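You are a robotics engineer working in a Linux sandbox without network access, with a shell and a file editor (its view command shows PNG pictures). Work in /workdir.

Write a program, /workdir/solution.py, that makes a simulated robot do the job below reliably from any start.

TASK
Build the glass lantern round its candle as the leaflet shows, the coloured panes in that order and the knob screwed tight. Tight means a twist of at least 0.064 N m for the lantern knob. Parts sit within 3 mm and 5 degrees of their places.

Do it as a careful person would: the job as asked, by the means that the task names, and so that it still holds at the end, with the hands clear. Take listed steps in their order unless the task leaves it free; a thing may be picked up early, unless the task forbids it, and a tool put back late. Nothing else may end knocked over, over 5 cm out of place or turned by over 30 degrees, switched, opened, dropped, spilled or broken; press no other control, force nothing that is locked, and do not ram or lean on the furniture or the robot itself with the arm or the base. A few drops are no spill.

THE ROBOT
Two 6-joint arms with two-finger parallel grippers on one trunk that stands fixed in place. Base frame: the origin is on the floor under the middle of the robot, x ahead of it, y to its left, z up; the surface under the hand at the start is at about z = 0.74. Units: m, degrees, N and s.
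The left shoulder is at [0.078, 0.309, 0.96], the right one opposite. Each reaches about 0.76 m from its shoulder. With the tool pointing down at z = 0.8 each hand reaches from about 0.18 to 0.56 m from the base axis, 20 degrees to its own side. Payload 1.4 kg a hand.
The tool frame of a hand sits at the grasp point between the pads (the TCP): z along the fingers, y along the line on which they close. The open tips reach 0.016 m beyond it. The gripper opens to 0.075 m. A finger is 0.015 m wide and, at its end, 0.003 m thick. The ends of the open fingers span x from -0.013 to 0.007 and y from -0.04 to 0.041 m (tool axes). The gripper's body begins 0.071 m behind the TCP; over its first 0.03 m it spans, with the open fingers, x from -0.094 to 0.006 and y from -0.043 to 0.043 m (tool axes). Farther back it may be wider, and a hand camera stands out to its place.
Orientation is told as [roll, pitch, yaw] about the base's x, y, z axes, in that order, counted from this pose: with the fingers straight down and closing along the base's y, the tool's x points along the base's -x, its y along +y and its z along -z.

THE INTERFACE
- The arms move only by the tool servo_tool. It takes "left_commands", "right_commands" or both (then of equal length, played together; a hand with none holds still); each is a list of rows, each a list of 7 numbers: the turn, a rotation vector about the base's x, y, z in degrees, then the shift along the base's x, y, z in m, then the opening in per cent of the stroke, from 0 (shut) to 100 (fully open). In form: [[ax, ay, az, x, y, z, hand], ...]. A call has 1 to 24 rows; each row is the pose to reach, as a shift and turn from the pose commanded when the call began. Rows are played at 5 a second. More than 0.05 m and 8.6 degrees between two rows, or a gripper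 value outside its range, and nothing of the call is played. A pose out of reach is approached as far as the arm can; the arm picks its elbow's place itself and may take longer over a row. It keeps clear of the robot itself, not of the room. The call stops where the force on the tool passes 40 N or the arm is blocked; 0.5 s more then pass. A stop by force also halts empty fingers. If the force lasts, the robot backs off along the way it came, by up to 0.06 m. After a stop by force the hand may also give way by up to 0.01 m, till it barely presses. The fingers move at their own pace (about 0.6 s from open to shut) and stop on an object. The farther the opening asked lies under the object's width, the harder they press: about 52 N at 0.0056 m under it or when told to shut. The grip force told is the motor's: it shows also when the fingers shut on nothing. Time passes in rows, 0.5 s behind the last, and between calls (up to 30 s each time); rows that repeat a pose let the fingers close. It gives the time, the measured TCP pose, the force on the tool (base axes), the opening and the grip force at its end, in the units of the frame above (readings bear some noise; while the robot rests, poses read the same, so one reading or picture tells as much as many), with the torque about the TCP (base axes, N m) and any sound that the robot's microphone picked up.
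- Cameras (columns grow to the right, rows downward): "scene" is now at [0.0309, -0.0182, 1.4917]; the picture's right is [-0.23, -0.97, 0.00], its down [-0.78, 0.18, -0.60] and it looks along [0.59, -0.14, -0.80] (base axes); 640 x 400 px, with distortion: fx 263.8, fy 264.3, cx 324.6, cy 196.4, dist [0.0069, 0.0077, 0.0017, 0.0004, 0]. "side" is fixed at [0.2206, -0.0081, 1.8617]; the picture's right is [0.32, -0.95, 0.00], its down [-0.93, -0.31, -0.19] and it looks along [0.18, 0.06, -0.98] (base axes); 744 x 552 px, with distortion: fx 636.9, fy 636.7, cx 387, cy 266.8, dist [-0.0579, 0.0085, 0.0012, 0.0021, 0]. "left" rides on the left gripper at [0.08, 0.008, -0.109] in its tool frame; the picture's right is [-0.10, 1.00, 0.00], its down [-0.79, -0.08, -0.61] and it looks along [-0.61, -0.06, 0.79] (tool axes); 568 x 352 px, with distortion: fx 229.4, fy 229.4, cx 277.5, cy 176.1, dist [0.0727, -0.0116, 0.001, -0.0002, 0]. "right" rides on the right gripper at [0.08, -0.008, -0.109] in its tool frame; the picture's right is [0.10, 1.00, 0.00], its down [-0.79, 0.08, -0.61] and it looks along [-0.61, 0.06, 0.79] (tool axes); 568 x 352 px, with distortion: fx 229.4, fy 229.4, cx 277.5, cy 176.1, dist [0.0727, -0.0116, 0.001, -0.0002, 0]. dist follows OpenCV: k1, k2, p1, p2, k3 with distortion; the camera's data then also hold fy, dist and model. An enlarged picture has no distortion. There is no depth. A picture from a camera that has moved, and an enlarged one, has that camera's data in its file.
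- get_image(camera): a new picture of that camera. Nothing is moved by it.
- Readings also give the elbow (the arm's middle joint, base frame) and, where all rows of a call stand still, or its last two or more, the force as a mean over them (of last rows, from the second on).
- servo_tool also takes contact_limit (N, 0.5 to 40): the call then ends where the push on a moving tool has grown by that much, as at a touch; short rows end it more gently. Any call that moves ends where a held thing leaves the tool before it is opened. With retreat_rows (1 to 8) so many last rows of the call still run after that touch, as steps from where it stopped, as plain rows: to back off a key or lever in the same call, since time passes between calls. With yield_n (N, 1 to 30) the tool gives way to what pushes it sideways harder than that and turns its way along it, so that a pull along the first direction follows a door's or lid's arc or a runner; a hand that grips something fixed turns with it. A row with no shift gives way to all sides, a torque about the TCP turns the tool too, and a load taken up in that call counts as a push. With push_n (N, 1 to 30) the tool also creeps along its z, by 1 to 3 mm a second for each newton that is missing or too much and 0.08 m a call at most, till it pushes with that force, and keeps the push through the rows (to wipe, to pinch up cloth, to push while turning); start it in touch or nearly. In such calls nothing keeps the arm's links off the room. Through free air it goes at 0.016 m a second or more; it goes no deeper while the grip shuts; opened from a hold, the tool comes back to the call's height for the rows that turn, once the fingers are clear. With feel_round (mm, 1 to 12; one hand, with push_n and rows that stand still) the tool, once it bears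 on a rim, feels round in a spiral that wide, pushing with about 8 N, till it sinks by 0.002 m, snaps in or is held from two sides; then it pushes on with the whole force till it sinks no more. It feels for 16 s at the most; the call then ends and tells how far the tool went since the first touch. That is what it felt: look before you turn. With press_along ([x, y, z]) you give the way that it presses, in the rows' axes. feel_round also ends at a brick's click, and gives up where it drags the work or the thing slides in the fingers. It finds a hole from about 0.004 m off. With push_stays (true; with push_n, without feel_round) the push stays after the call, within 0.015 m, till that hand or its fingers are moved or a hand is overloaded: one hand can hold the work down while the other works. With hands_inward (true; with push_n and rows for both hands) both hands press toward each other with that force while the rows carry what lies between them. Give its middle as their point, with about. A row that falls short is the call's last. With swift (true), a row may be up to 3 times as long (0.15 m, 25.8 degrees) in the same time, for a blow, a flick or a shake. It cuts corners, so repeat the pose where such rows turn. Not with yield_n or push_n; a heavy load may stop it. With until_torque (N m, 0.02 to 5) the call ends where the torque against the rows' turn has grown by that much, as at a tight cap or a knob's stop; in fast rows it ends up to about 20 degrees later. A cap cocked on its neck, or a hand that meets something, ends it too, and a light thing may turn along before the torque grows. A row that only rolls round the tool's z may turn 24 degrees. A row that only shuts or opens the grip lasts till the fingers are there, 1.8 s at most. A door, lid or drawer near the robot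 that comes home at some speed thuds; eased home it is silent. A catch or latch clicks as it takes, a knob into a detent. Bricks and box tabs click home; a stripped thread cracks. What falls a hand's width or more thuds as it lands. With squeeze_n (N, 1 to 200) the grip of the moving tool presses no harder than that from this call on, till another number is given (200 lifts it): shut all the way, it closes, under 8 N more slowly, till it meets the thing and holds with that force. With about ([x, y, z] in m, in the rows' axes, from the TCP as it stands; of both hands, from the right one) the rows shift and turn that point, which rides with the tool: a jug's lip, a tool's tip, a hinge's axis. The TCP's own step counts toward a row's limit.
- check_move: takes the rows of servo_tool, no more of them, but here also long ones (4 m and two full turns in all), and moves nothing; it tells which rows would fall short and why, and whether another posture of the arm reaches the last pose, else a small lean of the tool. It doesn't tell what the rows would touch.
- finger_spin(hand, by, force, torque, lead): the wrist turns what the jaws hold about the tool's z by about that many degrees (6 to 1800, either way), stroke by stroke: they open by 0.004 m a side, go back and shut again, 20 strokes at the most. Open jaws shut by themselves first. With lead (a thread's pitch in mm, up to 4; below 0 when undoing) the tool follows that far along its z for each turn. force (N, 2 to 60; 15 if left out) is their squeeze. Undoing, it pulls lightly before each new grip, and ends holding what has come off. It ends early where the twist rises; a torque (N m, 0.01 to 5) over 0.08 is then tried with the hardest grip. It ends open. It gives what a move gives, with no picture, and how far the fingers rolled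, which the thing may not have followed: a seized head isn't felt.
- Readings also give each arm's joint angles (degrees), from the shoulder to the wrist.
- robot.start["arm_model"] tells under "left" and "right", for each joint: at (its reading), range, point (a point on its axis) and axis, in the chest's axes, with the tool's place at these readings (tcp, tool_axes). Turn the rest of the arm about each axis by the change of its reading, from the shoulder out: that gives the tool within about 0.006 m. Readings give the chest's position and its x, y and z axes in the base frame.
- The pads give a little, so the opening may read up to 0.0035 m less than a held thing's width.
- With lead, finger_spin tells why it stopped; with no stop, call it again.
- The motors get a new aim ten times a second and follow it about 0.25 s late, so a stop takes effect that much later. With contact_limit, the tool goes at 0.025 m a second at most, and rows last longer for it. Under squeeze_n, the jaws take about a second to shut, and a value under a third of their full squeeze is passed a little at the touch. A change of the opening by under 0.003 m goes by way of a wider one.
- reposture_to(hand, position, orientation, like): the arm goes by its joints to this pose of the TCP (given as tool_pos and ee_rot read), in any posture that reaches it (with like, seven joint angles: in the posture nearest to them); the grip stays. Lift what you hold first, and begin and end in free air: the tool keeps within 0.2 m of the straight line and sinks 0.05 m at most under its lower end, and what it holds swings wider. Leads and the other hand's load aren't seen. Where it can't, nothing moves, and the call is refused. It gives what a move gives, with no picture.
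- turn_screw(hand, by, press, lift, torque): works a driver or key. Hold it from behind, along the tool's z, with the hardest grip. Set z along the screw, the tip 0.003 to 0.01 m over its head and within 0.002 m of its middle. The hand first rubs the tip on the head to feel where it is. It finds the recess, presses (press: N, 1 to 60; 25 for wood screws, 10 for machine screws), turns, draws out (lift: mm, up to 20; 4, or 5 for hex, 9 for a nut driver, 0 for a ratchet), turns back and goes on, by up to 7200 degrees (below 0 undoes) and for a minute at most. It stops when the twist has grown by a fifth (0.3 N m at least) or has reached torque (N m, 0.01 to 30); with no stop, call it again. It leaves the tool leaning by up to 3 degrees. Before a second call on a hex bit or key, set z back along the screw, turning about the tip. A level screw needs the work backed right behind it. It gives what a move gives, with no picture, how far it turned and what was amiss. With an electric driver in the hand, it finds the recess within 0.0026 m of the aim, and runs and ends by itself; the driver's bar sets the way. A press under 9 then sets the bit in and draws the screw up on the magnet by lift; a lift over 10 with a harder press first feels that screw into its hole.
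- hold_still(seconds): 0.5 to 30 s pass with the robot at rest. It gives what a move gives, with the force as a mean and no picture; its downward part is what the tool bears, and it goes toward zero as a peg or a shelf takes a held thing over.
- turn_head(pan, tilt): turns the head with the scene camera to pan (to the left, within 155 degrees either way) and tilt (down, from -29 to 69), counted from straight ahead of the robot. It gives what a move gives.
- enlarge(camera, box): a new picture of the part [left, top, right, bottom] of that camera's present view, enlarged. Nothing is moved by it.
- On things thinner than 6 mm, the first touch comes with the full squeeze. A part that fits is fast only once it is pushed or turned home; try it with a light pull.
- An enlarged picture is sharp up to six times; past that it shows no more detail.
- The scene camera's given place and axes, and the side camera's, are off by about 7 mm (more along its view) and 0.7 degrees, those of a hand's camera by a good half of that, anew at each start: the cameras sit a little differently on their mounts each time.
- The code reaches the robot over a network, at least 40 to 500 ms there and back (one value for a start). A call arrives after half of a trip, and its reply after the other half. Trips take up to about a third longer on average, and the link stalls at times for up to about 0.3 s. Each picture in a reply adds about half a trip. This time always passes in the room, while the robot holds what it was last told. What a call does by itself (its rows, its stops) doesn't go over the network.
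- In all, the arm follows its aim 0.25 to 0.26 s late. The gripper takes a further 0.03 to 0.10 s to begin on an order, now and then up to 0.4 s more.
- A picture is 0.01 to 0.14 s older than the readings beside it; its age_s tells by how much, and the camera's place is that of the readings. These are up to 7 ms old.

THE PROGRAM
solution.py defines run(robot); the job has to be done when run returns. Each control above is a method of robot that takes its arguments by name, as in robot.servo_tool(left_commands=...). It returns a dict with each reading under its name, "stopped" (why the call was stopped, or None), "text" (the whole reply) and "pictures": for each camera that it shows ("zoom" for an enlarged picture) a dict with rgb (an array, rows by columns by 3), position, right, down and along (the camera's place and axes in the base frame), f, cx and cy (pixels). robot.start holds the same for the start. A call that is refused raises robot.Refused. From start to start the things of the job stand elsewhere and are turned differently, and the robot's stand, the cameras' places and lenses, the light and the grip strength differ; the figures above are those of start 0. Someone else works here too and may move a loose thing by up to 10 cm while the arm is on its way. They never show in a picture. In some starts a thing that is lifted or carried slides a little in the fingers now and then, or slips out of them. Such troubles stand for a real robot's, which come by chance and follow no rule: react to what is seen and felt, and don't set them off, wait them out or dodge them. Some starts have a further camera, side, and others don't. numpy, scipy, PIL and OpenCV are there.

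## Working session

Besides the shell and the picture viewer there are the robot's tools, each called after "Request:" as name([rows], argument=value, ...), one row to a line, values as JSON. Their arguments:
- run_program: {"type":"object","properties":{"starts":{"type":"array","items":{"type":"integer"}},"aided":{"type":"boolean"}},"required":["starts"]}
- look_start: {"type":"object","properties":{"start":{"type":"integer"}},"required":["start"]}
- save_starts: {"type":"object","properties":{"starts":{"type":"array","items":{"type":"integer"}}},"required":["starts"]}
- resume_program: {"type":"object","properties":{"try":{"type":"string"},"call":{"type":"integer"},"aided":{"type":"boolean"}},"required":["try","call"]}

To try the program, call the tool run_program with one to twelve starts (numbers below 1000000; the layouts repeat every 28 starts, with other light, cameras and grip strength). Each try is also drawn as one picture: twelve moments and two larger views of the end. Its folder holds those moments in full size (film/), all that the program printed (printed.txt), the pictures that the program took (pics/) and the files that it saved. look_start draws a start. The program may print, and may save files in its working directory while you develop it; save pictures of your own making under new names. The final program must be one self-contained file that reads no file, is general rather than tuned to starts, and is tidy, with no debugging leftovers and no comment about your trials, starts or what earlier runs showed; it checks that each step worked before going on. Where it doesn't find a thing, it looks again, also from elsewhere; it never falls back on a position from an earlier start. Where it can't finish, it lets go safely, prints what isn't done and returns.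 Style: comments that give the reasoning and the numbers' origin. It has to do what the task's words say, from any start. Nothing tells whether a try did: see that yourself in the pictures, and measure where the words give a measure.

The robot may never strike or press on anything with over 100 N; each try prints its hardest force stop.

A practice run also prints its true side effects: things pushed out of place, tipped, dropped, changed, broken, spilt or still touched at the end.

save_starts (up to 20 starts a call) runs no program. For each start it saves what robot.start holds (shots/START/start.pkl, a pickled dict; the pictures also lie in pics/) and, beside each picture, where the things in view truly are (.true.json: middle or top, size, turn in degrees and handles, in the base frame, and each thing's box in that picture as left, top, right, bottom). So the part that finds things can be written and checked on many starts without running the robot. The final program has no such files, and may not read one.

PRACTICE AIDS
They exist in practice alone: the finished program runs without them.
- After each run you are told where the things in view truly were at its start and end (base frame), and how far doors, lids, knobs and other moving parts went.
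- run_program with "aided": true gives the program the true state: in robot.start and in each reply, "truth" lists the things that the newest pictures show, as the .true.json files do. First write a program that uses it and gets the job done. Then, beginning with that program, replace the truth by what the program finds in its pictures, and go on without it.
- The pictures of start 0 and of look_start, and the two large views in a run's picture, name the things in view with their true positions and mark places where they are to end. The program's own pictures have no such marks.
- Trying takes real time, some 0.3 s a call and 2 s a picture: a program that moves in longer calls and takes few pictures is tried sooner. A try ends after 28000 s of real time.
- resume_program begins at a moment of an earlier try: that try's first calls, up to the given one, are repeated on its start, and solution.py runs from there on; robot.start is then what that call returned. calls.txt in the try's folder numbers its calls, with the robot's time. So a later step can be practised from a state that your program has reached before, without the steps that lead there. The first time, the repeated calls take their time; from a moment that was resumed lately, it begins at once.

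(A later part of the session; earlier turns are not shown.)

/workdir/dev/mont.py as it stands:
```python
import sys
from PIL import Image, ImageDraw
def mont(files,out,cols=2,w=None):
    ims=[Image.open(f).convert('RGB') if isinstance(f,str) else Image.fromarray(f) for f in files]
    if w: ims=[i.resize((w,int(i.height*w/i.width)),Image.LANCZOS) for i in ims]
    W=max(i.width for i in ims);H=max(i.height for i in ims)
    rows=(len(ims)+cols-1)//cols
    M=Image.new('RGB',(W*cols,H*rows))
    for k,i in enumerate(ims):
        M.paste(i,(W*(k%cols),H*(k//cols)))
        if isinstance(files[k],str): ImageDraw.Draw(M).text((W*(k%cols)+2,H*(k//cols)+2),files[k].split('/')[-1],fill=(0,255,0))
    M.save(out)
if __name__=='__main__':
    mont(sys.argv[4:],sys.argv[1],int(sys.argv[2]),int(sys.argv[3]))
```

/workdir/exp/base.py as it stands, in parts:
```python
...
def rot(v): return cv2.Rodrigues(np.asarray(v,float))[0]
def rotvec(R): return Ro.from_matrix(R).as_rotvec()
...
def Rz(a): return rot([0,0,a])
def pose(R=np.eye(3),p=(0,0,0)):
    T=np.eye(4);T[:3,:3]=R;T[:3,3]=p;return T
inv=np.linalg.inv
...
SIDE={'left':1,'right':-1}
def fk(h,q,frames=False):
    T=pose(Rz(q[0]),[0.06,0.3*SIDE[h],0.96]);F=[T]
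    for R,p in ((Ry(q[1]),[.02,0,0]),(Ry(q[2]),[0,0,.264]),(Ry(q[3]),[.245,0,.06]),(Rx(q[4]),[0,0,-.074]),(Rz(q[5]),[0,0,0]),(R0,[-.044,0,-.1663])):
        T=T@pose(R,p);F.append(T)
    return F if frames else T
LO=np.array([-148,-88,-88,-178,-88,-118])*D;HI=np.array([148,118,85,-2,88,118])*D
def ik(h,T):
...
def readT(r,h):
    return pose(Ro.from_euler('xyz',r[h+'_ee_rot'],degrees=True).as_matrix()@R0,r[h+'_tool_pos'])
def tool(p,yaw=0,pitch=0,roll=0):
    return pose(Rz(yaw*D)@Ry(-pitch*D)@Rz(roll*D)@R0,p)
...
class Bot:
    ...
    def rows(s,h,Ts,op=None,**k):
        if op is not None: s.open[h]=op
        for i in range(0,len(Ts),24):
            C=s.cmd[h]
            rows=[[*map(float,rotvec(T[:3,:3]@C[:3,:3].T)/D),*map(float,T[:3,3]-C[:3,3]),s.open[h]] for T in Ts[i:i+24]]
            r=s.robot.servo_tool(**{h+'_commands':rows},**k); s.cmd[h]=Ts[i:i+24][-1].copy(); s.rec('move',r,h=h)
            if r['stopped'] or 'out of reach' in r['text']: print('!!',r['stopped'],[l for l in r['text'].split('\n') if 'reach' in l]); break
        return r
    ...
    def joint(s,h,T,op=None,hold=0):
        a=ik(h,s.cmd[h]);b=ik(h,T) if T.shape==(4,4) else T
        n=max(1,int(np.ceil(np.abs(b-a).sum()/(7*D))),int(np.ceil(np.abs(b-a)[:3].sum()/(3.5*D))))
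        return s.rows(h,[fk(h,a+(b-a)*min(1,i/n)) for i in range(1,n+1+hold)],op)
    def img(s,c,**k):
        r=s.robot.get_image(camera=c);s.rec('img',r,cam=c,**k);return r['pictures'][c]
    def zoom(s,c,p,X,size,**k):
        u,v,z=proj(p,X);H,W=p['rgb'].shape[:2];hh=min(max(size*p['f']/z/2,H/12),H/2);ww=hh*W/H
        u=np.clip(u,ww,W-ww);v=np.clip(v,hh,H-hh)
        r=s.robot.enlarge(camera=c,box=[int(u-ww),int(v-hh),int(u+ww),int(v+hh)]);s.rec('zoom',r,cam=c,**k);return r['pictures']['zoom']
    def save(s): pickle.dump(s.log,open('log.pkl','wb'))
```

```bash
cd /workdir; R=$(ls -d runs/* | tail -1); ls $R $R/pics; cat $R/printed.txt
```

```text
runs/005_start0:
calls.txt
film
film.png
log.pkl
pics
printed.txt
solution.py

runs/005_start0/pics:
000_left.json
000_left.png
000_right.json
000_right.png
000_scene.json
000_scene.png
000_side.json
000_side.png
004_scene.json
004_scene.png
005_zoom.json
005_zoom.png
009_left.json
009_left.png
010_zoom.json
010_zoom.png
011_zoom.json
011_zoom.png
013_left.json
013_left.png
014_zoom.json
014_zoom.png
015_zoom.json
015_zoom.png
018_left.json
018_left.png
019_zoom.json
019_zoom.png
020_zoom.json
020_zoom.png
/workdir/runs/005_start0 2
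[[ 0.     -0.     -0.0002  0.0001]
 [-0.     -0.      0.0008  0.0002]
 [ 0.0002  0.0008  0.     -0.    ]
 [ 0.      0.      0.      0.    ]] [-0.0034 -0.0298  0.0201  0.0213 -0.0471  0.0029]
[[-0.     -0.0018 -0.0007  0.0001]
 [-0.0018 -0.      0.0006  0.0004]
 [ 0.0007  0.0006  0.     -0.0002]
 [ 0.      0.      0.      0.    ]] [-0.0468 -0.0811  0.057  -0.0048 -0.0443 -0.0537]
[ 0.1494 -0.6102  0.464  -0.0538  0.     -0.1494] [-0.0013  0.001   0.0014]
[-0.3101 -0.9822 -0.029   0.1112  0.      0.4101] [-0.0002 -0.0022  0.0058]
[ 0.2996  0.3903 -0.27    0.2775 -0.1971 -0.0061] [ 0.      0.001  -0.0012]
0.0 [ 0.34 -0.75  0.61 -0.36  0.02  0.23] [-1.2, 0.3, -0.5] [0.0, -0.04, 0.02] 31.0
0.25 [ 0.12 -0.3   0.06 -0.1   0.05 -0.04] [-1.0, 0.4, -0.9] [-0.03, -0.02, -0.04] 31.9
0.5 [ 0.16 -0.15 -0.06 -0.39 -0.3  -0.28] [0.5, -0.3, 0.0] [0.0, -0.01, -0.01] 32.8
0.75 [-0.04  0.12 -0.16 -0.4  -0.25 -0.3 ] [0.3, -0.5, -0.3] [0.04, -0.03, 0.01] 33.7
1.0 [-0.14  0.35 -0.29 -0.33 -0.12 -0.32] [0.9, -0.6, 0.1] [-0.05, -0.03, 0.01] 34.6
1.25 [-0.18  0.51 -0.31 -0.21 -0.22 -0.2 ] [1.6, -0.4, 0.0] [0.03, -0.01, 0.0] 35.6
1.5 [-0.17  0.67 -0.23 -0.38 -0.07 -0.41] [1.3, -0.5, 0.6] [0.0, 0.01, 0.02] 36.5
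1.75 [-0.19  0.51 -0.07 -0.52 -0.34 -0.23] [0.9, -0.6, 0.4] [0.0, -0.01, -0.06] 37.4
2.0 [-0.38  0.51 -0.01 -0.41 -0.12 -0.24] [0.9, -0.9, 0.8] [-0.03, 0.01, -0.06] 38.3
2.25 [-0.3   0.61 -0.17 -0.49 -0.41 -0.34] [2.0, -1.0, 1.2] [-0.02, -0.01, -0.02] 39.2
2.5 [-0.37  0.49 -0.01 -0.54 -0.09  0.08] [1.8, -1.3, 0.0] [-0.01, 0.0, -0.03] 40.2
2.75 [-0.43  0.59 -0.14 -0.53 -0.01 -0.05] [1.2, -1.1, 0.3] [-0.01, -0.01, -0.03] 41.1
3.0 [-0.15  0.54 -0.2  -0.56 -0.31 -0.14] [0.2, 0.1, 0.2] [-0.05, -0.01, 0.03] 42.0
2.75 [ 0.07  0.37  0.   -0.05 -0.11  0.04] [-1.0, -0.4, -0.8] [-0.01, -0.04, 0.02] 42.9
2.5 [0.02 0.17 0.14 0.27 0.24 0.3 ] [-0.3, 0.6, -0.3] [-0.03, 0.03, 0.0] 43.9
2.25 [ 0.21 -0.06  0.22  0.54  0.19  0.51] [-0.6, 1.2, -1.0] [0.01, 0.04, 0.01] 44.8
2.0 [ 0.2  -0.32  0.49 -0.05  0.13  0.33] [-1.2, 0.1, 0.2] [0.0, -0.02, 0.04] 45.7
1.75 [ 0.35 -0.42  0.7  -0.24  0.04  0.2 ] [-1.6, 1.0, -1.3] [-0.03, 0.02, -0.02] 46.8
1.5 [ 0.28 -0.42  0.41 -0.    0.33  0.28] [-0.5, 1.2, 0.0] [0.0, 0.0, 0.02] 47.7
1.25 [ 0.27 -0.48  0.66  0.13  0.08  0.31] [-1.5, 1.1, -1.2] [0.02, -0.01, -0.02] 48.7
1.0 [ 0.12 -0.51  0.53  0.34  0.32  0.28] [-1.7, 0.0, -0.5] [0.0, -0.02, -0.01] 49.7
0.75 [ 0.26 -0.65  0.68  0.15  0.13  0.17] [-1.1, 0.3, -0.6] [0.02, 0.02, 0.03] 50.6
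0.5 [ 0.39 -0.82  0.84 -0.1  -0.01  0.15] [-1.6, 0.4, -0.2] [-0.05, -0.02, 0.01] 51.6
0.25 [ 0.13 -0.58  0.65  0.09  0.25  0.22] [-0.7, 0.5, -0.4] [0.01, -0.01, 0.03] 52.5
0.0 [ 0.28 -0.78  0.8  -0.22  0.24  0.29] [-0.8, -0.4, -0.3] [0.03, 0.01, 0.02] 53.5
-0.25 [ 0.08 -0.68  0.89  0.04  0.42  0.41] [-0.1, -0.1, -0.3] [-0.02, 0.02, -0.01] 54.4
-0.5 [ 0.14 -0.88  1.14 -0.26  0.44  0.55] [-1.4, 0.9, -0.9] [0.05, 0.03, 0.04] 55.4
-0.75 [ 0.26 -0.57  0.61  0.2   0.09  0.37] [-1.4, 1.0, -0.5] [0.04, -0.02, 0.0] 56.3
-1.0 [ 0.14 -0.73  0.85 -0.12  0.4   0.33] [-1.1, 0.4, -1.7] [0.0, 0.0, -0.04] 57.2
-1.25 [ 0.34 -0.63  0.71  0.16  0.14  0.35] [-1.4, 0.3, -0.5] [-0.03, 0.01, 0.05] 58.2
-1.5 [ 0.1  -0.74  0.9  -0.07  0.46  0.32] [-1.2, 1.4, -0.4] [-0.01, -0.02, -0.02] 59.1
-1.75 [ 0.27 -0.46  0.5   0.1   0.17  0.29] [0.2, 0.0, 0.2] [0.03, 0.01, 0.03] 60.0
-2.0 [ 0.14 -0.75  0.89 -0.14  0.31  0.33] [-2.1, 2.0, -1.4] [-0.04, -0.01, -0.02] 61.0
-2.25 [ 0.35 -0.37  0.26  0.37  0.05  0.36] [-0.8, 0.3, -1.1] [0.04, 0.0, -0.01] 61.9
-2.5 [ 0.17 -0.66  0.6   0.27  0.27  0.37] [-1.4, 1.0, -0.8] [0.0, 0.0, -0.01] 62.9
-2.75 [ 0.16 -0.34  0.1   0.42 -0.04  0.32] [-2.4, 0.6, -0.7] [0.02, -0.03, 0.02] 63.8
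-3.0 [ 0.18 -0.54  0.24  0.13  0.22  0.25] [-1.1, -0.5, -0.4] [-0.02, -0.02, 0.0] 64.7
-2.75 [ 0.03 -0.27 -0.    0.06 -0.03 -0.01] [-0.5, 0.7, -0.4] [0.03, -0.01, -0.02] 65.6
-2.5 [-0.05 -0.03 -0.27 -0.08 -0.26 -0.05] [0.3, -0.3, 0.2] [-0.01, 0.01, 0.02] 66.5
-2.25 [-0.25  0.17 -0.44 -0.17 -0.09 -0.08] [1.4, -1.2, 0.4] [-0.04, 0.02, 0.02] 67.4
-2.0 [-0.23  0.52 -0.54 -0.07 -0.07 -0.23] [0.5, -0.4, 0.3] [0.0, 0.0, -0.01] 68.4
-1.75 [-0.03  0.43  0.22 -0.4  -0.3  -0.26] [0.2, -0.1, 0.5] [-0.02, -0.05, -0.01] 69.3
-1.5 [-0.23  0.66 -0.04 -0.02 -0.04 -0.28] [-1.5, 0.2, -0.8] [0.02, -0.02, 0.0] 70.2
-1.25 [-0.2   0.65  0.01 -0.32 -0.09 -0.33] [0.7, -0.8, 0.4] [0.0, 0.02, -0.02] 71.2
-1.0 [-0.12  0.58 -0.19 -0.11 -0.18 -0.25] [2.8, 0.1, 1.3] [0.0, 0.05, -0.02] 72.1
-0.75 [-0.14  0.32  0.35 -0.43 -0.36 -0.35] [1.6, -0.5, 0.6] [0.01, 0.01, 0.0] 73.0
-0.5 [-0.04  0.67 -0.04 -0.04 -0.55 -0.46] [0.6, 0.0, 0.6] [0.01, 0.0, -0.03] 74.0
-0.25 [-0.26  0.75 -0.16 -0.25 -0.04 -0.37] [0.2, 0.5, -0.4] [-0.01, 0.02, -0.04] 75.0
0.0 [-0.39  0.89 -0.46 -0.03 -0.24 -0.27] [1.2, -1.2, 0.7] [0.05, 0.0, 0.05] 75.9
61.14990973472595
```

```bash
cd /workdir; P=runs/005_start0/pics; python3 dev/mont.py view/a.png 3 0 $P/009_left.png $P/01{0,1}_zoom.png $P/013_left.png $P/01{4,5}_zoom.png $P/018_left.png $P/0{19,20,05}_zoom.png
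```

```text
(no output)
```

View /workdir/view/a.png

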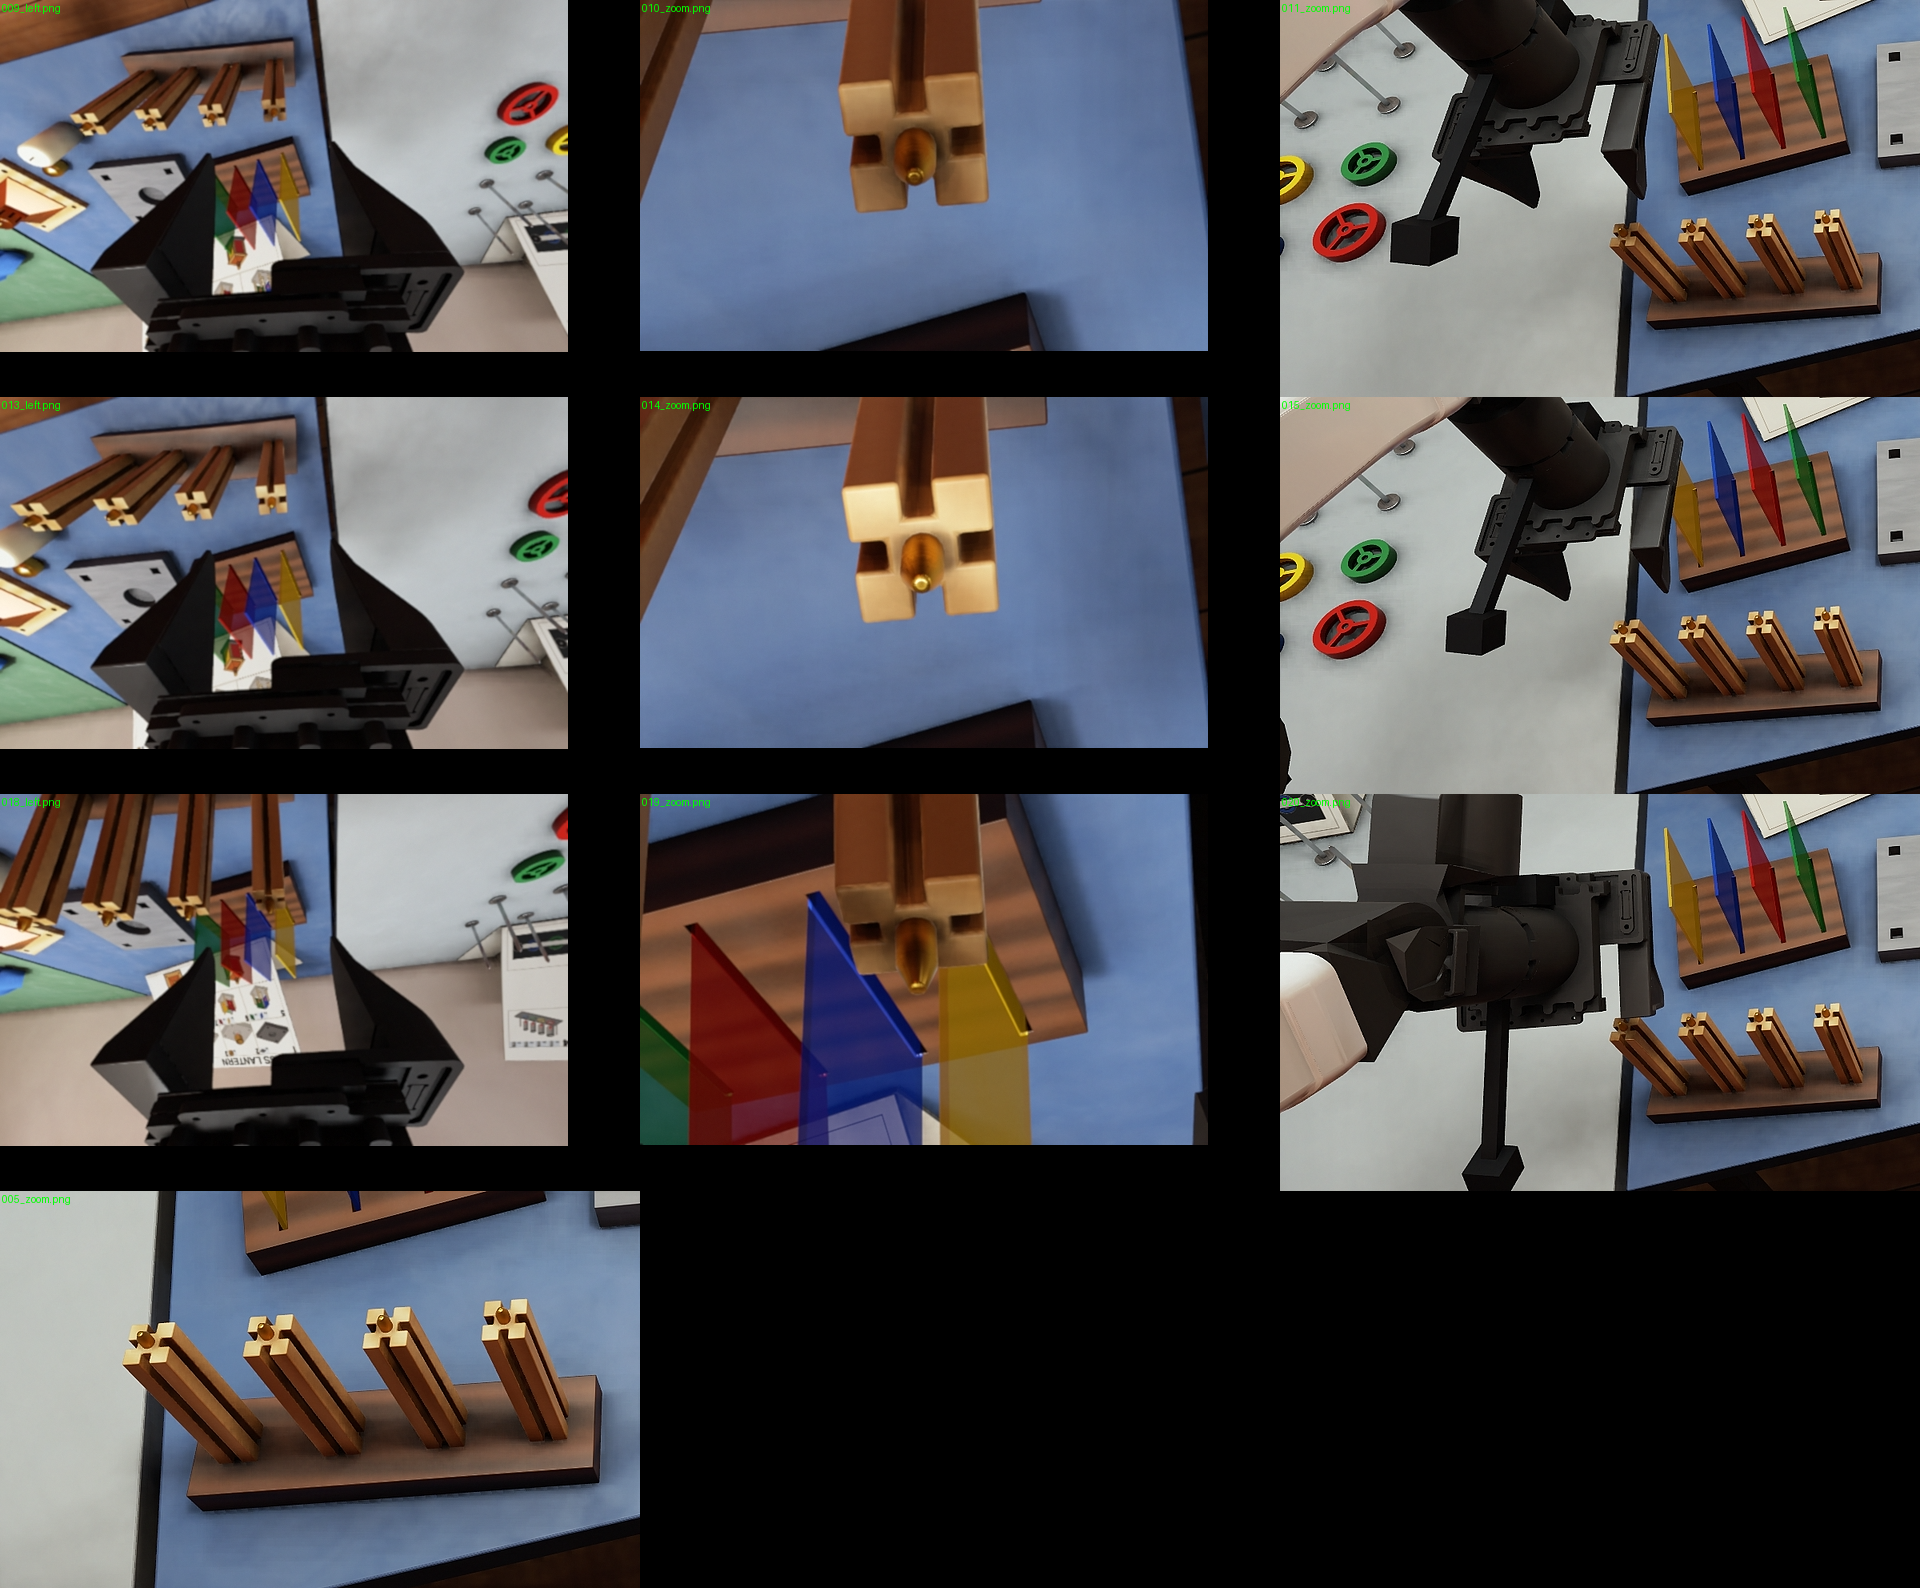

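```bash
cd /workdir; cat > exp/e2.py <<'E'
PTS=np.array([[0,.045,.016],[0,-.045,.016],[.1,0,-.1],[-.094,.09,-.07],[-.094,-.09,-.07],[0,.09,-.07],[0,-.09,-.07],[-.044,0,-.17]])
def clear(h,q,base):
    T=fk(h,q);X=PTS@T[:3,:3].T+T[:3,3]
    F=fk(h,q,True)
    return X[:,2].min()>.935 and X[:,0].max()<base[0]+.1 and X[:,0].min()>.18 and F[4][2,3]>1.02 and (X[:,1]*SIDE[h]).min()>-.2
def sample(h,base,rng,prev):
    while True:
        q=LO+(HI-LO)*rng.uniform(.05,.95,6); q[0]=-SIDE[h]*rng.uniform(-10,70)*D; q[1]=rng.uniform(0,70)*D
        if abs(q[4])>60*D: continue
        T=fk(h,q); c=T[:3,:3].T@(base-T[:3,3])-[.08,0,-.109]
        a=np.degrees(np.arctan2(-c[0],c[2]))
        if not(12<a<22 and abs(c[1])<.5*c[2] and np.linalg.norm(c)<.42): continue
        if all(clear(h,prev+(q-prev)*t,base) for t in np.linspace(.1,1,10)): return q
def run(robot):
    b=Bot(robot); t0=time.time()
    tr=robot.start['truth']
    base=[np.array(t['centre']) for t in tr if t['name']=='lantern base'][0]
    rng=np.random.default_rng(1)
    park={h:tool([.33,.48*SIDE[h],1.0],0,20) for h in SIDE}
    for h in SIDE: b.joint(h,park[h])
    sc=b.img('scene'); b.zoom('scene',sc,base,.2); b.zoom('scene',sc,base-[.05,0,0],.6)
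    for h in SIDE:
        p0=robot.start['pictures'][h]; T0=readT(robot.start,h)
        def look(tag):
            T=readT(b.r,h)@inv(T0);p=dict(p0)
            p['position']=T[:3,:3]@p0['position']+T[:3,3]
            for k in('right','down','along'): p[k]=T[:3,:3]@p0[k]
            t=time.time(); b.zoom(h,p,base,.26,tag=tag); return time.time()-t
        for i in range(16):
            q=sample(h,base,rng,ik(h,b.cmd[h])); b.joint(h,q); dt=look('pose')
            if i in (3,9):
                for s in (1,-1,1):
                    b.rows(h,[fk(h,q+s*1.6*D*np.array([1,-1,1,1,1,1]))]*2+[fk(h,q)]); look('play')
        print(dt,time.time()-t0)
        b.joint(h,park[h])
    b.save()
E
cat exp/base.py exp/e2.py > solution.py
```

```text
(no output)
```

Request:
run_program(starts=[0,4,17], aided=true)

```text
start 0: the program ran to its end; ended at 261 s after 114 calls; force stops 0; side effects: none; picture: runs/006_start0/film.png
truly, at the start (base frame, m): lantern base middle [0.542, -0.06, 0.753], turned -97.0 degrees; grooved post middle [0.377, 0.224, 0.824], turned -99.0 degrees; grooved post middle [0.368, 0.17, 0.824], turned -99.0 degrees; grooved post middle [0.36, 0.117, 0.824], turned -99.0 degrees; grooved post middle [0.351, 0.064, 0.824], turned -99.0 degrees; red glass pane middle [0.558, 0.123, 0.809], turned 4.0 degrees; yellow glass pane middle [0.553, 0.203, 0.809], turned 4.0 degrees; green glass pane middle [0.561, 0.081, 0.809], turned 4.0 degrees; blue glass pane middle [0.556, 0.161, 0.809], turned 4.0 degrees; brass candle cup middle [0.352, -0.295, 0.756], turned 34.0 degrees; cream pillar candle middle [0.4, -0.121, 0.778], turned 85.0 degrees; lantern roof middle [0.505, -0.306, 0.776], turned -71.0 degrees; lantern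 knob middle [0.449, -0.185, 0.754], turned 88.0 degrees; red centring cap middle [0.524, 0.55, 0.747], turned -90.0 degrees; blue centring cap middle [0.524, 0.635, 0.747], turned -90.0 degrees; post holder middle [0.364, 0.144, 0.752], turned -99.0 degrees
truly, at the end (base frame, m): lantern base middle [0.542, -0.06, 0.753], turned -97.0 degrees; grooved post middle [0.377, 0.224, 0.824], turned -99.0 degrees; grooved post middle [0.368, 0.17, 0.824], turned -99.0 degrees; grooved post middle [0.36, 0.117, 0.824], turned -99.0 degrees; grooved post middle [0.351, 0.064, 0.824], turned -99.0 degrees; red glass pane middle [0.558, 0.123, 0.809], turned 4.0 degrees; yellow glass pane middle [0.553, 0.203, 0.809], turned 4.0 degrees; green glass pane middle [0.561, 0.081, 0.809], turned 4.0 degrees; blue glass pane middle [0.556, 0.161, 0.809], turned 4.0 degrees; brass candle cup middle [0.352, -0.295, 0.756], turned 34.0 degrees; cream pillar candle middle [0.4, -0.121, 0.778], turned 85.0 degrees; lantern roof middle [0.505, -0.306, 0.776], turned -71.0 degrees; lantern knob middle [0.449, -0.185, 0.754], turned 88.0 degrees; pink face cloth middle [0.43, -0.589, 0.757], its own corners [[0.424, -0.498, 0.743], [0.391, -0.613, 0.743], [0.5, -0.617, 0.753], [0.522, -0.501, 0.743]], 42% lying open; red centring cap middle [0.524, 0.55, 0.747], turned -90.0 degrees; purple votive candle middle [0.374, -0.74, 0.774], turned -90.0 degrees
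0.6538915634155273 114.32247734069824
0.9023532867431641 240.61971616744995

start 4: the program ran to its end; ended at 303 s after 118 calls; force stops 0; side effects: none; picture: runs/006_start4/film.png
truly, at the start (base frame, m): lantern base middle [0.484, 0.106, 0.753], turned -96.0 degrees; grooved post middle [0.332, 0.376, 0.824], turned -92.0 degrees; grooved post middle [0.33, 0.322, 0.824], turned -92.0 degrees; grooved post middle [0.329, 0.268, 0.824], turned -92.0 degrees; grooved post middle [0.327, 0.214, 0.824], turned -92.0 degrees; red glass pane middle [0.485, 0.277, 0.809], turned -5.0 degrees; yellow glass pane middle [0.492, 0.357, 0.809], turned -5.0 degrees; green glass pane middle [0.481, 0.236, 0.809], turned -5.0 degrees; blue glass pane middle [0.488, 0.315, 0.809], turned -5.0 degrees; brass candle cup middle [0.35, 0.145, 0.756], turned 173.0 degrees; cream pillar candle middle [0.325, -0.222, 0.778], turned -162.0 degrees; lantern roof middle [0.513, -0.113, 0.776], turned 19.0 degrees; lantern knob middle [0.319, -0.155, 0.754], turned -167.0 degrees; post holder middle [0.33, 0.295, 0.752], turned -92.0 degrees; pane holder middle [0.487, 0.296, 0.754], turned -95.0 degrees
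truly, at the end (base frame, m): lantern base middle [0.484, 0.106, 0.753], turned -96.0 degrees; grooved post middle [0.332, 0.376, 0.824], turned -92.0 degrees; grooved post middle [0.33, 0.322, 0.824], turned -92.0 degrees; grooved post middle [0.329, 0.268, 0.824], turned -92.0 degrees; grooved post middle [0.327, 0.214, 0.824], turned -92.0 degrees; red glass pane middle [0.485, 0.277, 0.809], turned -5.0 degrees; yellow glass pane middle [0.492, 0.357, 0.809], turned -5.0 degrees; green glass pane middle [0.481, 0.236, 0.809], turned -5.0 degrees; blue glass pane middle [0.488, 0.315, 0.809], turned -5.0 degrees; brass candle cup middle [0.35, 0.145, 0.756], turned 173.0 degrees; cream pillar candle middle [0.325, -0.222, 0.778], turned -162.0 degrees; lantern roof middle [0.513, -0.113, 0.776], turned 19.0 degrees; lantern knob middle [0.319, -0.155, 0.754], turned -167.0 degrees; pink face cloth middle [0.38, -0.438, 0.757], its own corners [[0.374, -0.348, 0.743], [0.342, -0.463, 0.743], [0.45, -0.467, 0.753], [0.472, -0.351, 0.743]], 42% lying open; purple votive candle middle [0.324, -0.59, 0.774], turned -90.0 degrees; purple votive candle middle [0.324, -0.665, 0.774], turned -90.0 degrees
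1.1189899444580078 133.65144324302673
0.8432936668395996 278.1500566005707

start 17: the program ran to its end; ended at 260 s after 110 calls; force stops 0; side effects: none; picture: runs/006_start17/film.png
truly, at the start (base frame, m): lantern base middle [0.463, -0.021, 0.753], turned -92.0 degrees; grooved post middle [0.309, 0.279, 0.824], turned -86.0 degrees; grooved post middle [0.313, 0.225, 0.824], turned -86.0 degrees; grooved post middle [0.317, 0.171, 0.824], turned -86.0 degrees; grooved post middle [0.321, 0.117, 0.824], turned -86.0 degrees; red glass pane middle [0.479, 0.191, 0.809], turned 5.0 degrees; yellow glass pane middle [0.473, 0.271, 0.809], turned 5.0 degrees; green glass pane middle [0.483, 0.149, 0.809], turned 5.0 degrees; blue glass pane middle [0.476, 0.229, 0.809], turned 5.0 degrees; brass candle cup middle [0.321, -0.064, 0.756], turned 105.0 degrees; cream pillar candle middle [0.479, -0.165, 0.778], turned -4.0 degrees; lantern roof middle [0.472, -0.275, 0.776], turned 86.0 degrees; lantern knob middle [0.276, -0.279, 0.754], turned 141.0 degrees; post holder middle [0.315, 0.198, 0.752], turned -86.0 degrees; pane holder middle [0.478, 0.21, 0.754], turned -85.0 degrees; leaflet middle [0.667, -0.016, 0.873], turned -91.0 degrees
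truly, at the end (base frame, m): lantern base middle [0.463, -0.021, 0.753], turned -92.0 degrees; grooved post middle [0.309, 0.279, 0.824], turned -86.0 degrees; grooved post middle [0.313, 0.225, 0.824], turned -86.0 degrees; grooved post middle [0.317, 0.171, 0.824], turned -86.0 degrees; grooved post middle [0.321, 0.117, 0.824], turned -86.0 degrees; red glass pane middle [0.479, 0.191, 0.809], turned 5.0 degrees; yellow glass pane middle [0.473, 0.271, 0.809], turned 5.0 degrees; green glass pane middle [0.483, 0.149, 0.809], turned 5.0 degrees; blue glass pane middle [0.476, 0.229, 0.809], turned 5.0 degrees; brass candle cup middle [0.321, -0.064, 0.756], turned 105.0 degrees; cream pillar candle middle [0.479, -0.165, 0.778], turned -4.0 degrees; lantern roof middle [0.472, -0.275, 0.776], turned 86.0 degrees; lantern knob middle [0.276, -0.279, 0.754], turned 141.0 degrees; pink face cloth middle [0.33, -0.539, 0.757], its own corners [[0.324, -0.448, 0.743], [0.291, -0.563, 0.743], [0.4, -0.567, 0.753], [0.422, -0.451, 0.743]], 42% lying open; red centring cap middle [0.424, 0.6, 0.747], turned -90.0 degrees; purple votive candle middle [0.274, -0.69, 0.774], turned -90.0 degrees
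0.7998075485229492 110.41531109809875
0.9036633968353271 227.04070472717285
```

```bash
cd /workdir; ls -la --time-style=full-iso runs/*/log.pkl
```

```text
-rw-r--r-- 1 agent agent  7722743 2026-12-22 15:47:33.377761652 +0000 runs/005_start0/log.pkl
-rw-r--r-- 1 agent agent 29084424 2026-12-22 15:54:30.097776883 +0000 runs/006_start0/log.pkl
-rw-r--r-- 1 agent agent 29067969 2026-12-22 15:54:22.969776622 +0000 runs/006_start17/log.pkl
-rw-r--r-- 1 agent agent 29104503 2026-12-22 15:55:10.717778367 +0000 runs/006_start4/log.pkl
```

```bash
cd /workdir; cat > exp/vis.py <<'E'
MM=1e-3
def skew(v): return np.array([[0,-v[2],v[1]],[v[2],0,-v[0]],[-v[1],v[0],0]])
def apply(T,X): return np.asarray(X,float)@T[:3,:3].T+T[:3,3]
def Ad(T):
    A=np.zeros((6,6));A[:3,:3]=A[3:,3:]=T[:3,:3];A[3:,:3]=skew(T[:3,3])@T[:3,:3];return A
def expm(d): return pose(rot(d[:3]),d[3:])
def logm(T): return np.r_[rotvec(T[:3,:3]),T[:3,3]]
class Shape:
    def __init__(s): s.edges=[];s.cones=[];s.solids=[]
    def line(s,a,b): s.edges.append(np.array([[a,b]],float)*MM)
    def loop(s,xy,z):
        for a,b in zip(xy,np.roll(xy,-1,0)): s.line([*a,z],[*b,z])
    def ring(s,r,z,x=0,y=0):
        n=4*int(np.clip(r*.7,3,12));a=(np.arange(n)+.5)*2*np.pi/n
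        c=np.c_[x+r*np.cos(a),y+r*np.sin(a),np.full(n,z)];t=np.c_[-np.sin(a),np.cos(a),0*a]*.05
        s.edges+=np.split(np.stack([c-t,c+t],1)*MM,4)
    def solid(s,lo,z0,hi,z1):
        a=np.c_[lo,np.full(len(lo),z0)]*MM;b=np.c_[hi,np.full(len(hi),z1)]*MM
        n=np.cross(np.roll(a+b,-1,0)-a-b,b-a);n/=np.linalg.norm(n,axis=1)[:,None]
        s.solids.append((np.r_[n,[[0,0,1],[0,0,-1]]],np.r_[(n*a).sum(1),z1*MM,-z0*MM]))
    def prism(s,lo,z0,z1,hi=None,foot=True,top=True,solid=True):
        hi=lo if hi is None else hi
        if foot: s.loop(lo,z0)
        if top: s.loop(hi,z1)
        for a,b in zip(lo,hi): s.line([*a,z0],[*b,z1])
        if solid: s.solid(lo,z0,hi,z1)
    def lathe(s,prof,rings=()):
        a=np.arange(16)*np.pi/8;c=np.c_[np.cos(a),np.sin(a)]
        for (r0,z0),(r1,z1) in zip(prof,prof[1:]):
            s.cones.append(np.array([r0,z0,r1,z1])*MM);s.solid(c*r0,z0,c*r1,z1)
        for i in rings: s.ring(*prof[i])
    def segments(s,eye):
        E=list(s.edges);rho=np.hypot(eye[0],eye[1]);az=np.arctan2(eye[1],eye[0])
        for r0,z0,r1,z1 in s.cones:
            c=(r0+(r1-r0)*(eye[2]-z0)/(z1-z0))/rho
            for sg in (1,-1):
                a=az+sg*np.arccos(np.clip(c,-1,1));k=float(abs(c)<1)
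                E.append(np.array([[[k*r0*np.cos(a),k*r0*np.sin(a),z0],[k*r1*np.cos(a),k*r1*np.sin(a),z1]]]))
        return np.concatenate(E),np.repeat(np.arange(len(E)),[len(e) for e in E])
    def hides(s,eye,X,grow):
        out=np.zeros(len(X),bool)
        for n,d in s.solids:
            a=X@n.T-d-grow;b=eye@n.T-d-grow
            with np.errstate(all='ignore'): t=a/(a-b)
            enter=np.where(a>0,np.where(b<0,t,2),0).max(1);leave=np.where((a<=0)&(b>0),t,1).min(1)
            out|=enter<leave
        return out
def rect(w,h=None,x=0,y=0):
    h=w if h is None else h
    return np.array([[1,-1],[1,1],[-1,1],[-1,-1]])*[w/2,h/2]+[x,y]
class View:
    def __init__(s,p):
        s.rgb=np.ascontiguousarray(p['rgb']);s.f=p['f'];s.c=np.array([p['cx'],p['cy']])
        U,_,V=np.linalg.svd(np.c_[p['right'],p['down'],p['along']]);s.T=pose(U@V,p['position'])
        s.H,s.W=s.rgb.shape[:2]
        s.img=cv2.GaussianBlur(s.rgb.astype(np.float32),(0,0),.8)
        g=cv2.GaussianBlur(np.sqrt(s.img+8)*22,(0,0),.8)
        gx=cv2.Sobel(g,cv2.CV_32F,1,0);gy=cv2.Sobel(g,cv2.CV_32F,0,1)
        k=(gx*gx+gy*gy).argmax(2)[...,None];gx=np.take_along_axis(gx,k,2)[...,0];gy=np.take_along_axis(gy,k,2)[...,0]
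        noise=np.median(np.hypot(gx,gy));s.noise=noise
        s.edge=cv2.Canny((gx*4).astype(np.int16),(gy*4).astype(np.int16),4*(8+1.5*noise),4*(18+3*noise),L2gradient=True)>0
        ang=np.arctan2(gy,gx)
        s.dt=np.stack([cv2.distanceTransform((~(s.edge&(np.abs(np.sin(ang-a))<.3))).astype(np.uint8),cv2.DIST_L2,3) for a in np.arange(12)*np.pi/12])
        s.dt[:,[0,-1]]=99;s.dt[:,:,[0,-1]]=99
    def px(s,Xc): return s.c+s.f*Xc[...,:2]/np.maximum(Xc[...,2:],.01)
    def inside(s,uv,m=4): return (uv>m).all(-1)&(uv[...,0]<s.W-1-m)&(uv[...,1]<s.H-1-m)
    def snap(s,uv,n,reach):
        t=np.arange(-reach-1.5,reach+1.6,.5);tan=n[:,::-1]*[1,-1]
        prof=0
        for k in (-1.5,0,1.5):
            P=(uv[:,None]+t[:,None]*n[:,None]+k*tan[:,None]).astype(np.float32)
            prof=prof+cv2.remap(s.img,P[...,0],P[...,1],cv2.INTER_CUBIC,borderMode=cv2.BORDER_REPLICATE)/3
        g=np.linalg.norm(prof[:,2:]-prof[:,:-2],axis=2);t=t[2:-2]
        a,m,b=g[:,:-2],g[:,1:-1],g[:,2:]
        rel=m*11/np.sqrt(prof[:,2:-2].mean(2)+8)
        sc=np.where((m>=a)&(m>b)&(rel>2+.3*s.noise),rel/(rel+8)*np.exp(-.5*(t/reach*1.3)**2),0)
        i=sc.argmax(1);r=np.arange(len(i));a,m,b=a[r,i],m[r,i],b[r,i]
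        return t[i]+.25*(b-a)/np.maximum(2*m-a-b,1e-6)*(sc[r,i]>0),np.where(sc[r,i]>0,rel[r,i],0)
def samples(shape,view,Tc,step=7,hide=None,margin=4):
    eye=inv(Tc)[:3,3];S,ids=shape.segments(eye)
    uv=view.px(apply(Tc,S));n=np.clip(np.linalg.norm(uv[:,1]-uv[:,0],axis=1)//step,1,80).astype(int)
    k=np.repeat(np.arange(len(S)),n);t=np.concatenate([(np.arange(m)+1)/(m+1) for m in n])
    d=S[k,1]-S[k,0];X=S[k,0]+t[:,None]*d
    ok=view.inside(view.px(apply(Tc,X)),margin)&~shape.hides(eye,X,-.1*MM)
    if hide is not None: ok&=~hide(apply(Tc,X))
    return X[ok],(d/np.linalg.norm(d,axis=1)[:,None])[ok],ids[k][ok],k[ok],t[ok]
def normals(view,Tc,X,d):
    uv=view.px(apply(Tc,X));t=view.px(apply(Tc,X+1e-4*d))-uv
    t/=np.linalg.norm(t,axis=1)[:,None]+1e-12
    return uv,t[:,::-1]*[-1,1]
def search(view,Tc,X,d,C,rng,N=3000):
    if len(X)>160:
        i=rng.choice(len(X),160,replace=False);X,d=X[i],d[i]
    uv,n=normals(view,Tc,X,d);b=np.round(np.arctan2(n[:,1],n[:,0])*12/np.pi).astype(int)%12
    w,V=np.linalg.eigh(C);L=V*np.sqrt(np.maximum(w,0))
    G=np.concatenate([np.cross(np.eye(3)[:,None],X[None]),np.repeat(np.eye(3)[:,None],len(X),1)])@Tc[:3,:3].T
    G=np.einsum('ak,anc->knc',L,G);Xc=apply(Tc,X)
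    M=((view.px(Xc+G*.01)-uv)*100).reshape(6,-1);w,V=np.linalg.eigh(M@M.T/len(X));amp=np.sqrt(np.maximum(w,1e-9))
    L=L@V;G=np.einsum('ak,anc->knc',V,G).reshape(6,-1).astype(np.float32)
    Z=rng.normal(size=(N,6))*1.3;Z[0]=0;tol=max(1.5,amp.max()/7)
    while True:
        P=np.rint(view.px(Xc.astype(np.float32)+(Z.astype(np.float32)@G).reshape(len(Z),-1,3))).astype(np.int32)
        dist=view.dt[b,P[...,1].clip(0,view.H-1),P[...,0].clip(0,view.W-1)]
        sc=(1/(1+(dist/tol)**2)).mean(1)-.004*(Z*Z).sum(1)
        best=Z[np.argsort(-sc)[:40]]
        if tol<1.2: return L@best[0],sc.max()
        Z=np.r_[best,np.repeat(best,20,0)+rng.normal(size=(800,6))*np.minimum(.6*tol/amp,.5)];tol*=.75
def jac(view,Tc,X,n):
    Xc=apply(Tc,X);g=np.c_[n,-(n*Xc[:,:2]).sum(1)/Xc[:,2]]*view.f/Xc[:,2:]@Tc[:3,:3]
    return np.c_[np.cross(X,g),g]
def fit(shape,view,T0,C,hide=None,N=3000,seed=0):
    rng=np.random.default_rng(seed)
    X,d,ids,_,_=samples(shape,view,T0,margin=-30)
    if len(X)<10: return None
    dl,sc=search(view,T0,X,d,C,rng,N) if N else (np.zeros(6),0)
    Ci=inv(C)
    for reach in (5,4,3,2,2,2):
        Tc=T0@expm(dl);X,d,ids,k,t=samples(shape,view,Tc,hide=hide)
        if len(X)<10: return None
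        uv,n=normals(view,Tc,X,d);r,st=view.snap(uv,n,reach);J=jac(view,Tc,X,n)
        w0=(st/(st+6))/(.3**2+np.bincount(ids)[ids]*.15**2);e=r
        for it in range(3):
            w=w0/(1+(e/(reach*.3))**2)**2
            H=J.T@(J*w[:,None]);step=np.linalg.solve(H+Ci,J.T@(w*r)-Ci@dl);e=r-J@step
        dl=logm(inv(T0)@Tc@expm(step))
    good=(st>0)&(np.abs(e)<1.)
    return dict(T=T0@expm(dl),H=H,q=good.mean(),rms=np.sqrt(np.mean(e[good]**2)),uv=uv+n*(r-e)[:,None],hit=uv+n*r[:,None],n=n,good=good,k=k,t=t,w=w,e=e,ids=ids,sc=sc,maha=np.sqrt(dl@Ci@dl))
def draw(view,fits,k=2):
    im=cv2.resize(view.rgb,None,fx=k,fy=k,interpolation=cv2.INTER_CUBIC)
    for f in fits:
        if f is None: continue
        for p,g in zip(f['uv'],f['good']): cv2.circle(im,tuple(np.rint(((p+.5)*k-.5)*16).astype(int)),16,(0,255,0) if g else (255,0,0),-1,cv2.LINE_AA,4)
    return im
E
cat > dev/lib.py <<'E'
import sys; sys.path.insert(0,'/workdir/dev')
exec(open('/workdir/exp/base.py').read()); exec(open('/workdir/exp/vis.py').read())
from mont import mont
def base_shape(w=150,h=26,pitch=110,sock=12.5,rr=24.2):
    s=Shape();s.prism(rect(w),26-h,26,foot=False)
    for x,y in rect(pitch): s.loop(rect(sock,sock,x,y),26)
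    s.ring(rr,26);return s
def tpose(t): return pose(Rz(t['yaw']*D),[*t['centre'][:2],t['foot_top_z'][0]])
def shapefit(fn,par,free,obs):
    """obs: (view, fit); linear solve for shape parameters with the poses marginalised"""
    A=np.zeros((len(free),len(free)));b=np.zeros(len(free))
    shapes=[fn(**par)]+[fn(**{**par,k:par[k]+.01}) for k in free]
    for v,f in obs:
        eye=inv(f['T'])[:3,3];R=[]
        for s in shapes:
            S,_=s.segments(eye);X=S[f['k'],0]+f['t'][:,None]*(S[f['k'],1]-S[f['k'],0])
            R.append(((f['hit']-v.px(apply(f['T'],X)))*f['n']).sum(1))
        Js=np.array([(R[0]-r)/.01 for r in R[1:]]).T;J=jac(v,f['T'],X,f['n']);w=f['w']
        Hi=inv(J.T@(J*w[:,None])+f.get('prior',np.eye(6)*1));B=Js.T@(J*w[:,None])
        A+=Js.T@(Js*w[:,None])-B@Hi@B.T;b+=Js.T@(w*R[0])-B@Hi@(J.T@(w*R[0]))
    A+=np.eye(len(free))*.1
    d=np.linalg.solve(A,b);sd=np.sqrt(np.diag(inv(A)))
    print({k:'%.2f+-%.2f'%(par[k]+x,e) for k,x,e in zip(free,d,sd)})
    return {**par,**{k:par[k]+x for k,x in zip(free,d)}}
E
cat > dev/id1.py <<'E'
from lib import *
par=dict(w=150,h=26,pitch=110,sock=12.5,rr=24.2)
for it in range(2):
  obs=[];ims=[]
  for st in (0,4,17):
    log=pickle.load(open(f'runs/006_start{st}/log.pkl','rb'))
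    import json
    tb=[t for c in ('scene','side') for t in json.load(open(f'shots/{st}/pics/000_{c}.true.json'))['things'] if t['name']=='lantern base'][0]
    B=tpose(tb)
    for e in log:
        if e['kind']=='zoom' and e['cam']=='scene':
            t=time.time();v=View(e['pictures']['zoom']);t1=time.time();T0=inv(v.T)@B;A=Ad(inv(T0));C=A@np.diag([(.7*D)**2]*3+[.007**2]*3)@A.T
            f=fit(base_shape(**par),v,T0,C);E=v.T@f['T']@inv(B)
            print(st,v.f,v.noise,f['q'],f['rms'],f['sc'],logm(inv(B)@v.T@f['T'])/([D]*3+[MM]*3),np.sqrt(np.diag(inv(f['H'])))/([D]*3+[MM]*3),t1-t,time.time()-t1)
            if v.f>1000: obs.append((v,f))
            ims.append(draw(v,[f],1.4))
  par=shapefit(base_shape,par,['pitch','sock','rr'],obs)
mont(ims,'view/a.png',2)
E
python3 dev/id1.py
```

```text
0 1565.3 5.6163263 0.9612068965517241 0.4366650167427289 0.8634812833337495 [ 0.4403 -0.1023  0.2356 -2.9763  1.9285  3.0338] [0.0879 0.1193 0.0578 0.0728 0.353  0.4731] 0.10828065872192383 0.04640316963195801
0 574.2 11.128798 1.0 0.1827618803720007 0.9468381225304131 [ 0.2625 -0.0398  0.2715 -3.2506  1.2245  4.2372] [0.2581 0.3651 0.1572 0.1942 1.0308 1.3654] 0.08327054977416992 0.02171635627746582
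4 1666.6 5.936598 0.9140625 0.3929874056246282 0.8201001077809108 [ 0.7009 -0.0175  0.8167 -2.2672  5.5979 11.0376] [0.0847 0.1023 0.0434 0.0982 0.2774 0.409 ] 0.08266043663024902 0.04450726509094238
4 558.7 9.335665 1.0 0.2003626391285678 0.8670521306803664 [ 0.7616 -0.0297  0.8105 -2.4447  4.8802 12.3012] [0.276  0.368  0.1527 0.3643 0.9814 1.4427] 0.06632542610168457 0.01923370361328125
17 1681.1 5.5257177 0.9302325581395349 0.3593096391953581 0.8095501908464725 [ 0.5097 -0.4418  0.0511  5.7292 -7.4997  6.0685] [0.0828 0.1178 0.0471 0.0619 0.2478 0.3803] 0.08203625679016113 0.05156135559082031
17 546.1 9.755627 1.0 0.15703659292536623 0.8310725152660569 [ 0.4024 -0.3829  0.0442  5.3831 -7.9495  7.3012] [0.2885 0.4152 0.1536 0.1965 0.8688 1.3132] 0.07096004486083984 0.01964592933654785
{'pitch': '110.22+-0.07', 'sock': '12.86+-0.06', 'rr': '24.68+-0.09'}
0 1565.3 5.6163263 1.0 0.17660657533808005 0.9107563621622169 [ 0.2829 -0.093   0.2336 -2.9713  1.6926  3.1231] [0.0783 0.1057 0.0478 0.0605 0.317  0.4218] 0.06327152252197266 0.04260516166687012
0 574.2 11.128798 1.0 0.10008275775504714 0.9197955555095917 [ 0.2406 -0.0571  0.2618 -3.2765  1.8822  3.2048] [0.2566 0.3607 0.1527 0.1898 1.0105 1.3384] 0.06358957290649414 0.021963119506835938
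4 1666.6 5.936598 0.99609375 0.1436135767059678 0.877130863866369 [ 0.6884  0.1077  0.8424 -2.3291  5.6043 10.9969] [0.0734 0.0873 0.0381 0.086  0.2485 0.3642] 0.06913256645202637 0.051168203353881836
4 558.7 9.335665 1.0 0.1336146107993157 0.8721257524222131 [ 0.7184  0.0036  0.8253 -2.6904  5.5962 11.0515] [0.272  0.366  0.1504 0.3591 0.9645 1.4187] 0.06560063362121582 0.023149490356445312
17 1681.1 5.5257177 1.0 0.1187311072762112 0.8980396105071824 [ 0.4591 -0.3988  0.0618  5.7308 -7.506   6.0093] [0.0735 0.0964 0.0371 0.0483 0.2192 0.3337] 0.06871747970581055 0.042966604232788086
17 546.1 9.755627 1.0 0.16259146514242198 0.8107623438641445 [ 0.3367 -0.3649  0.0494  5.3847 -7.2195  5.9613] [0.2964 0.424  0.1542 0.2002 0.8587 1.2934] 0.06780171394348145 0.021108150482177734
{'pitch': '110.27+-0.05', 'sock': '12.93+-0.04', 'rr': '24.72+-0.03'}
```

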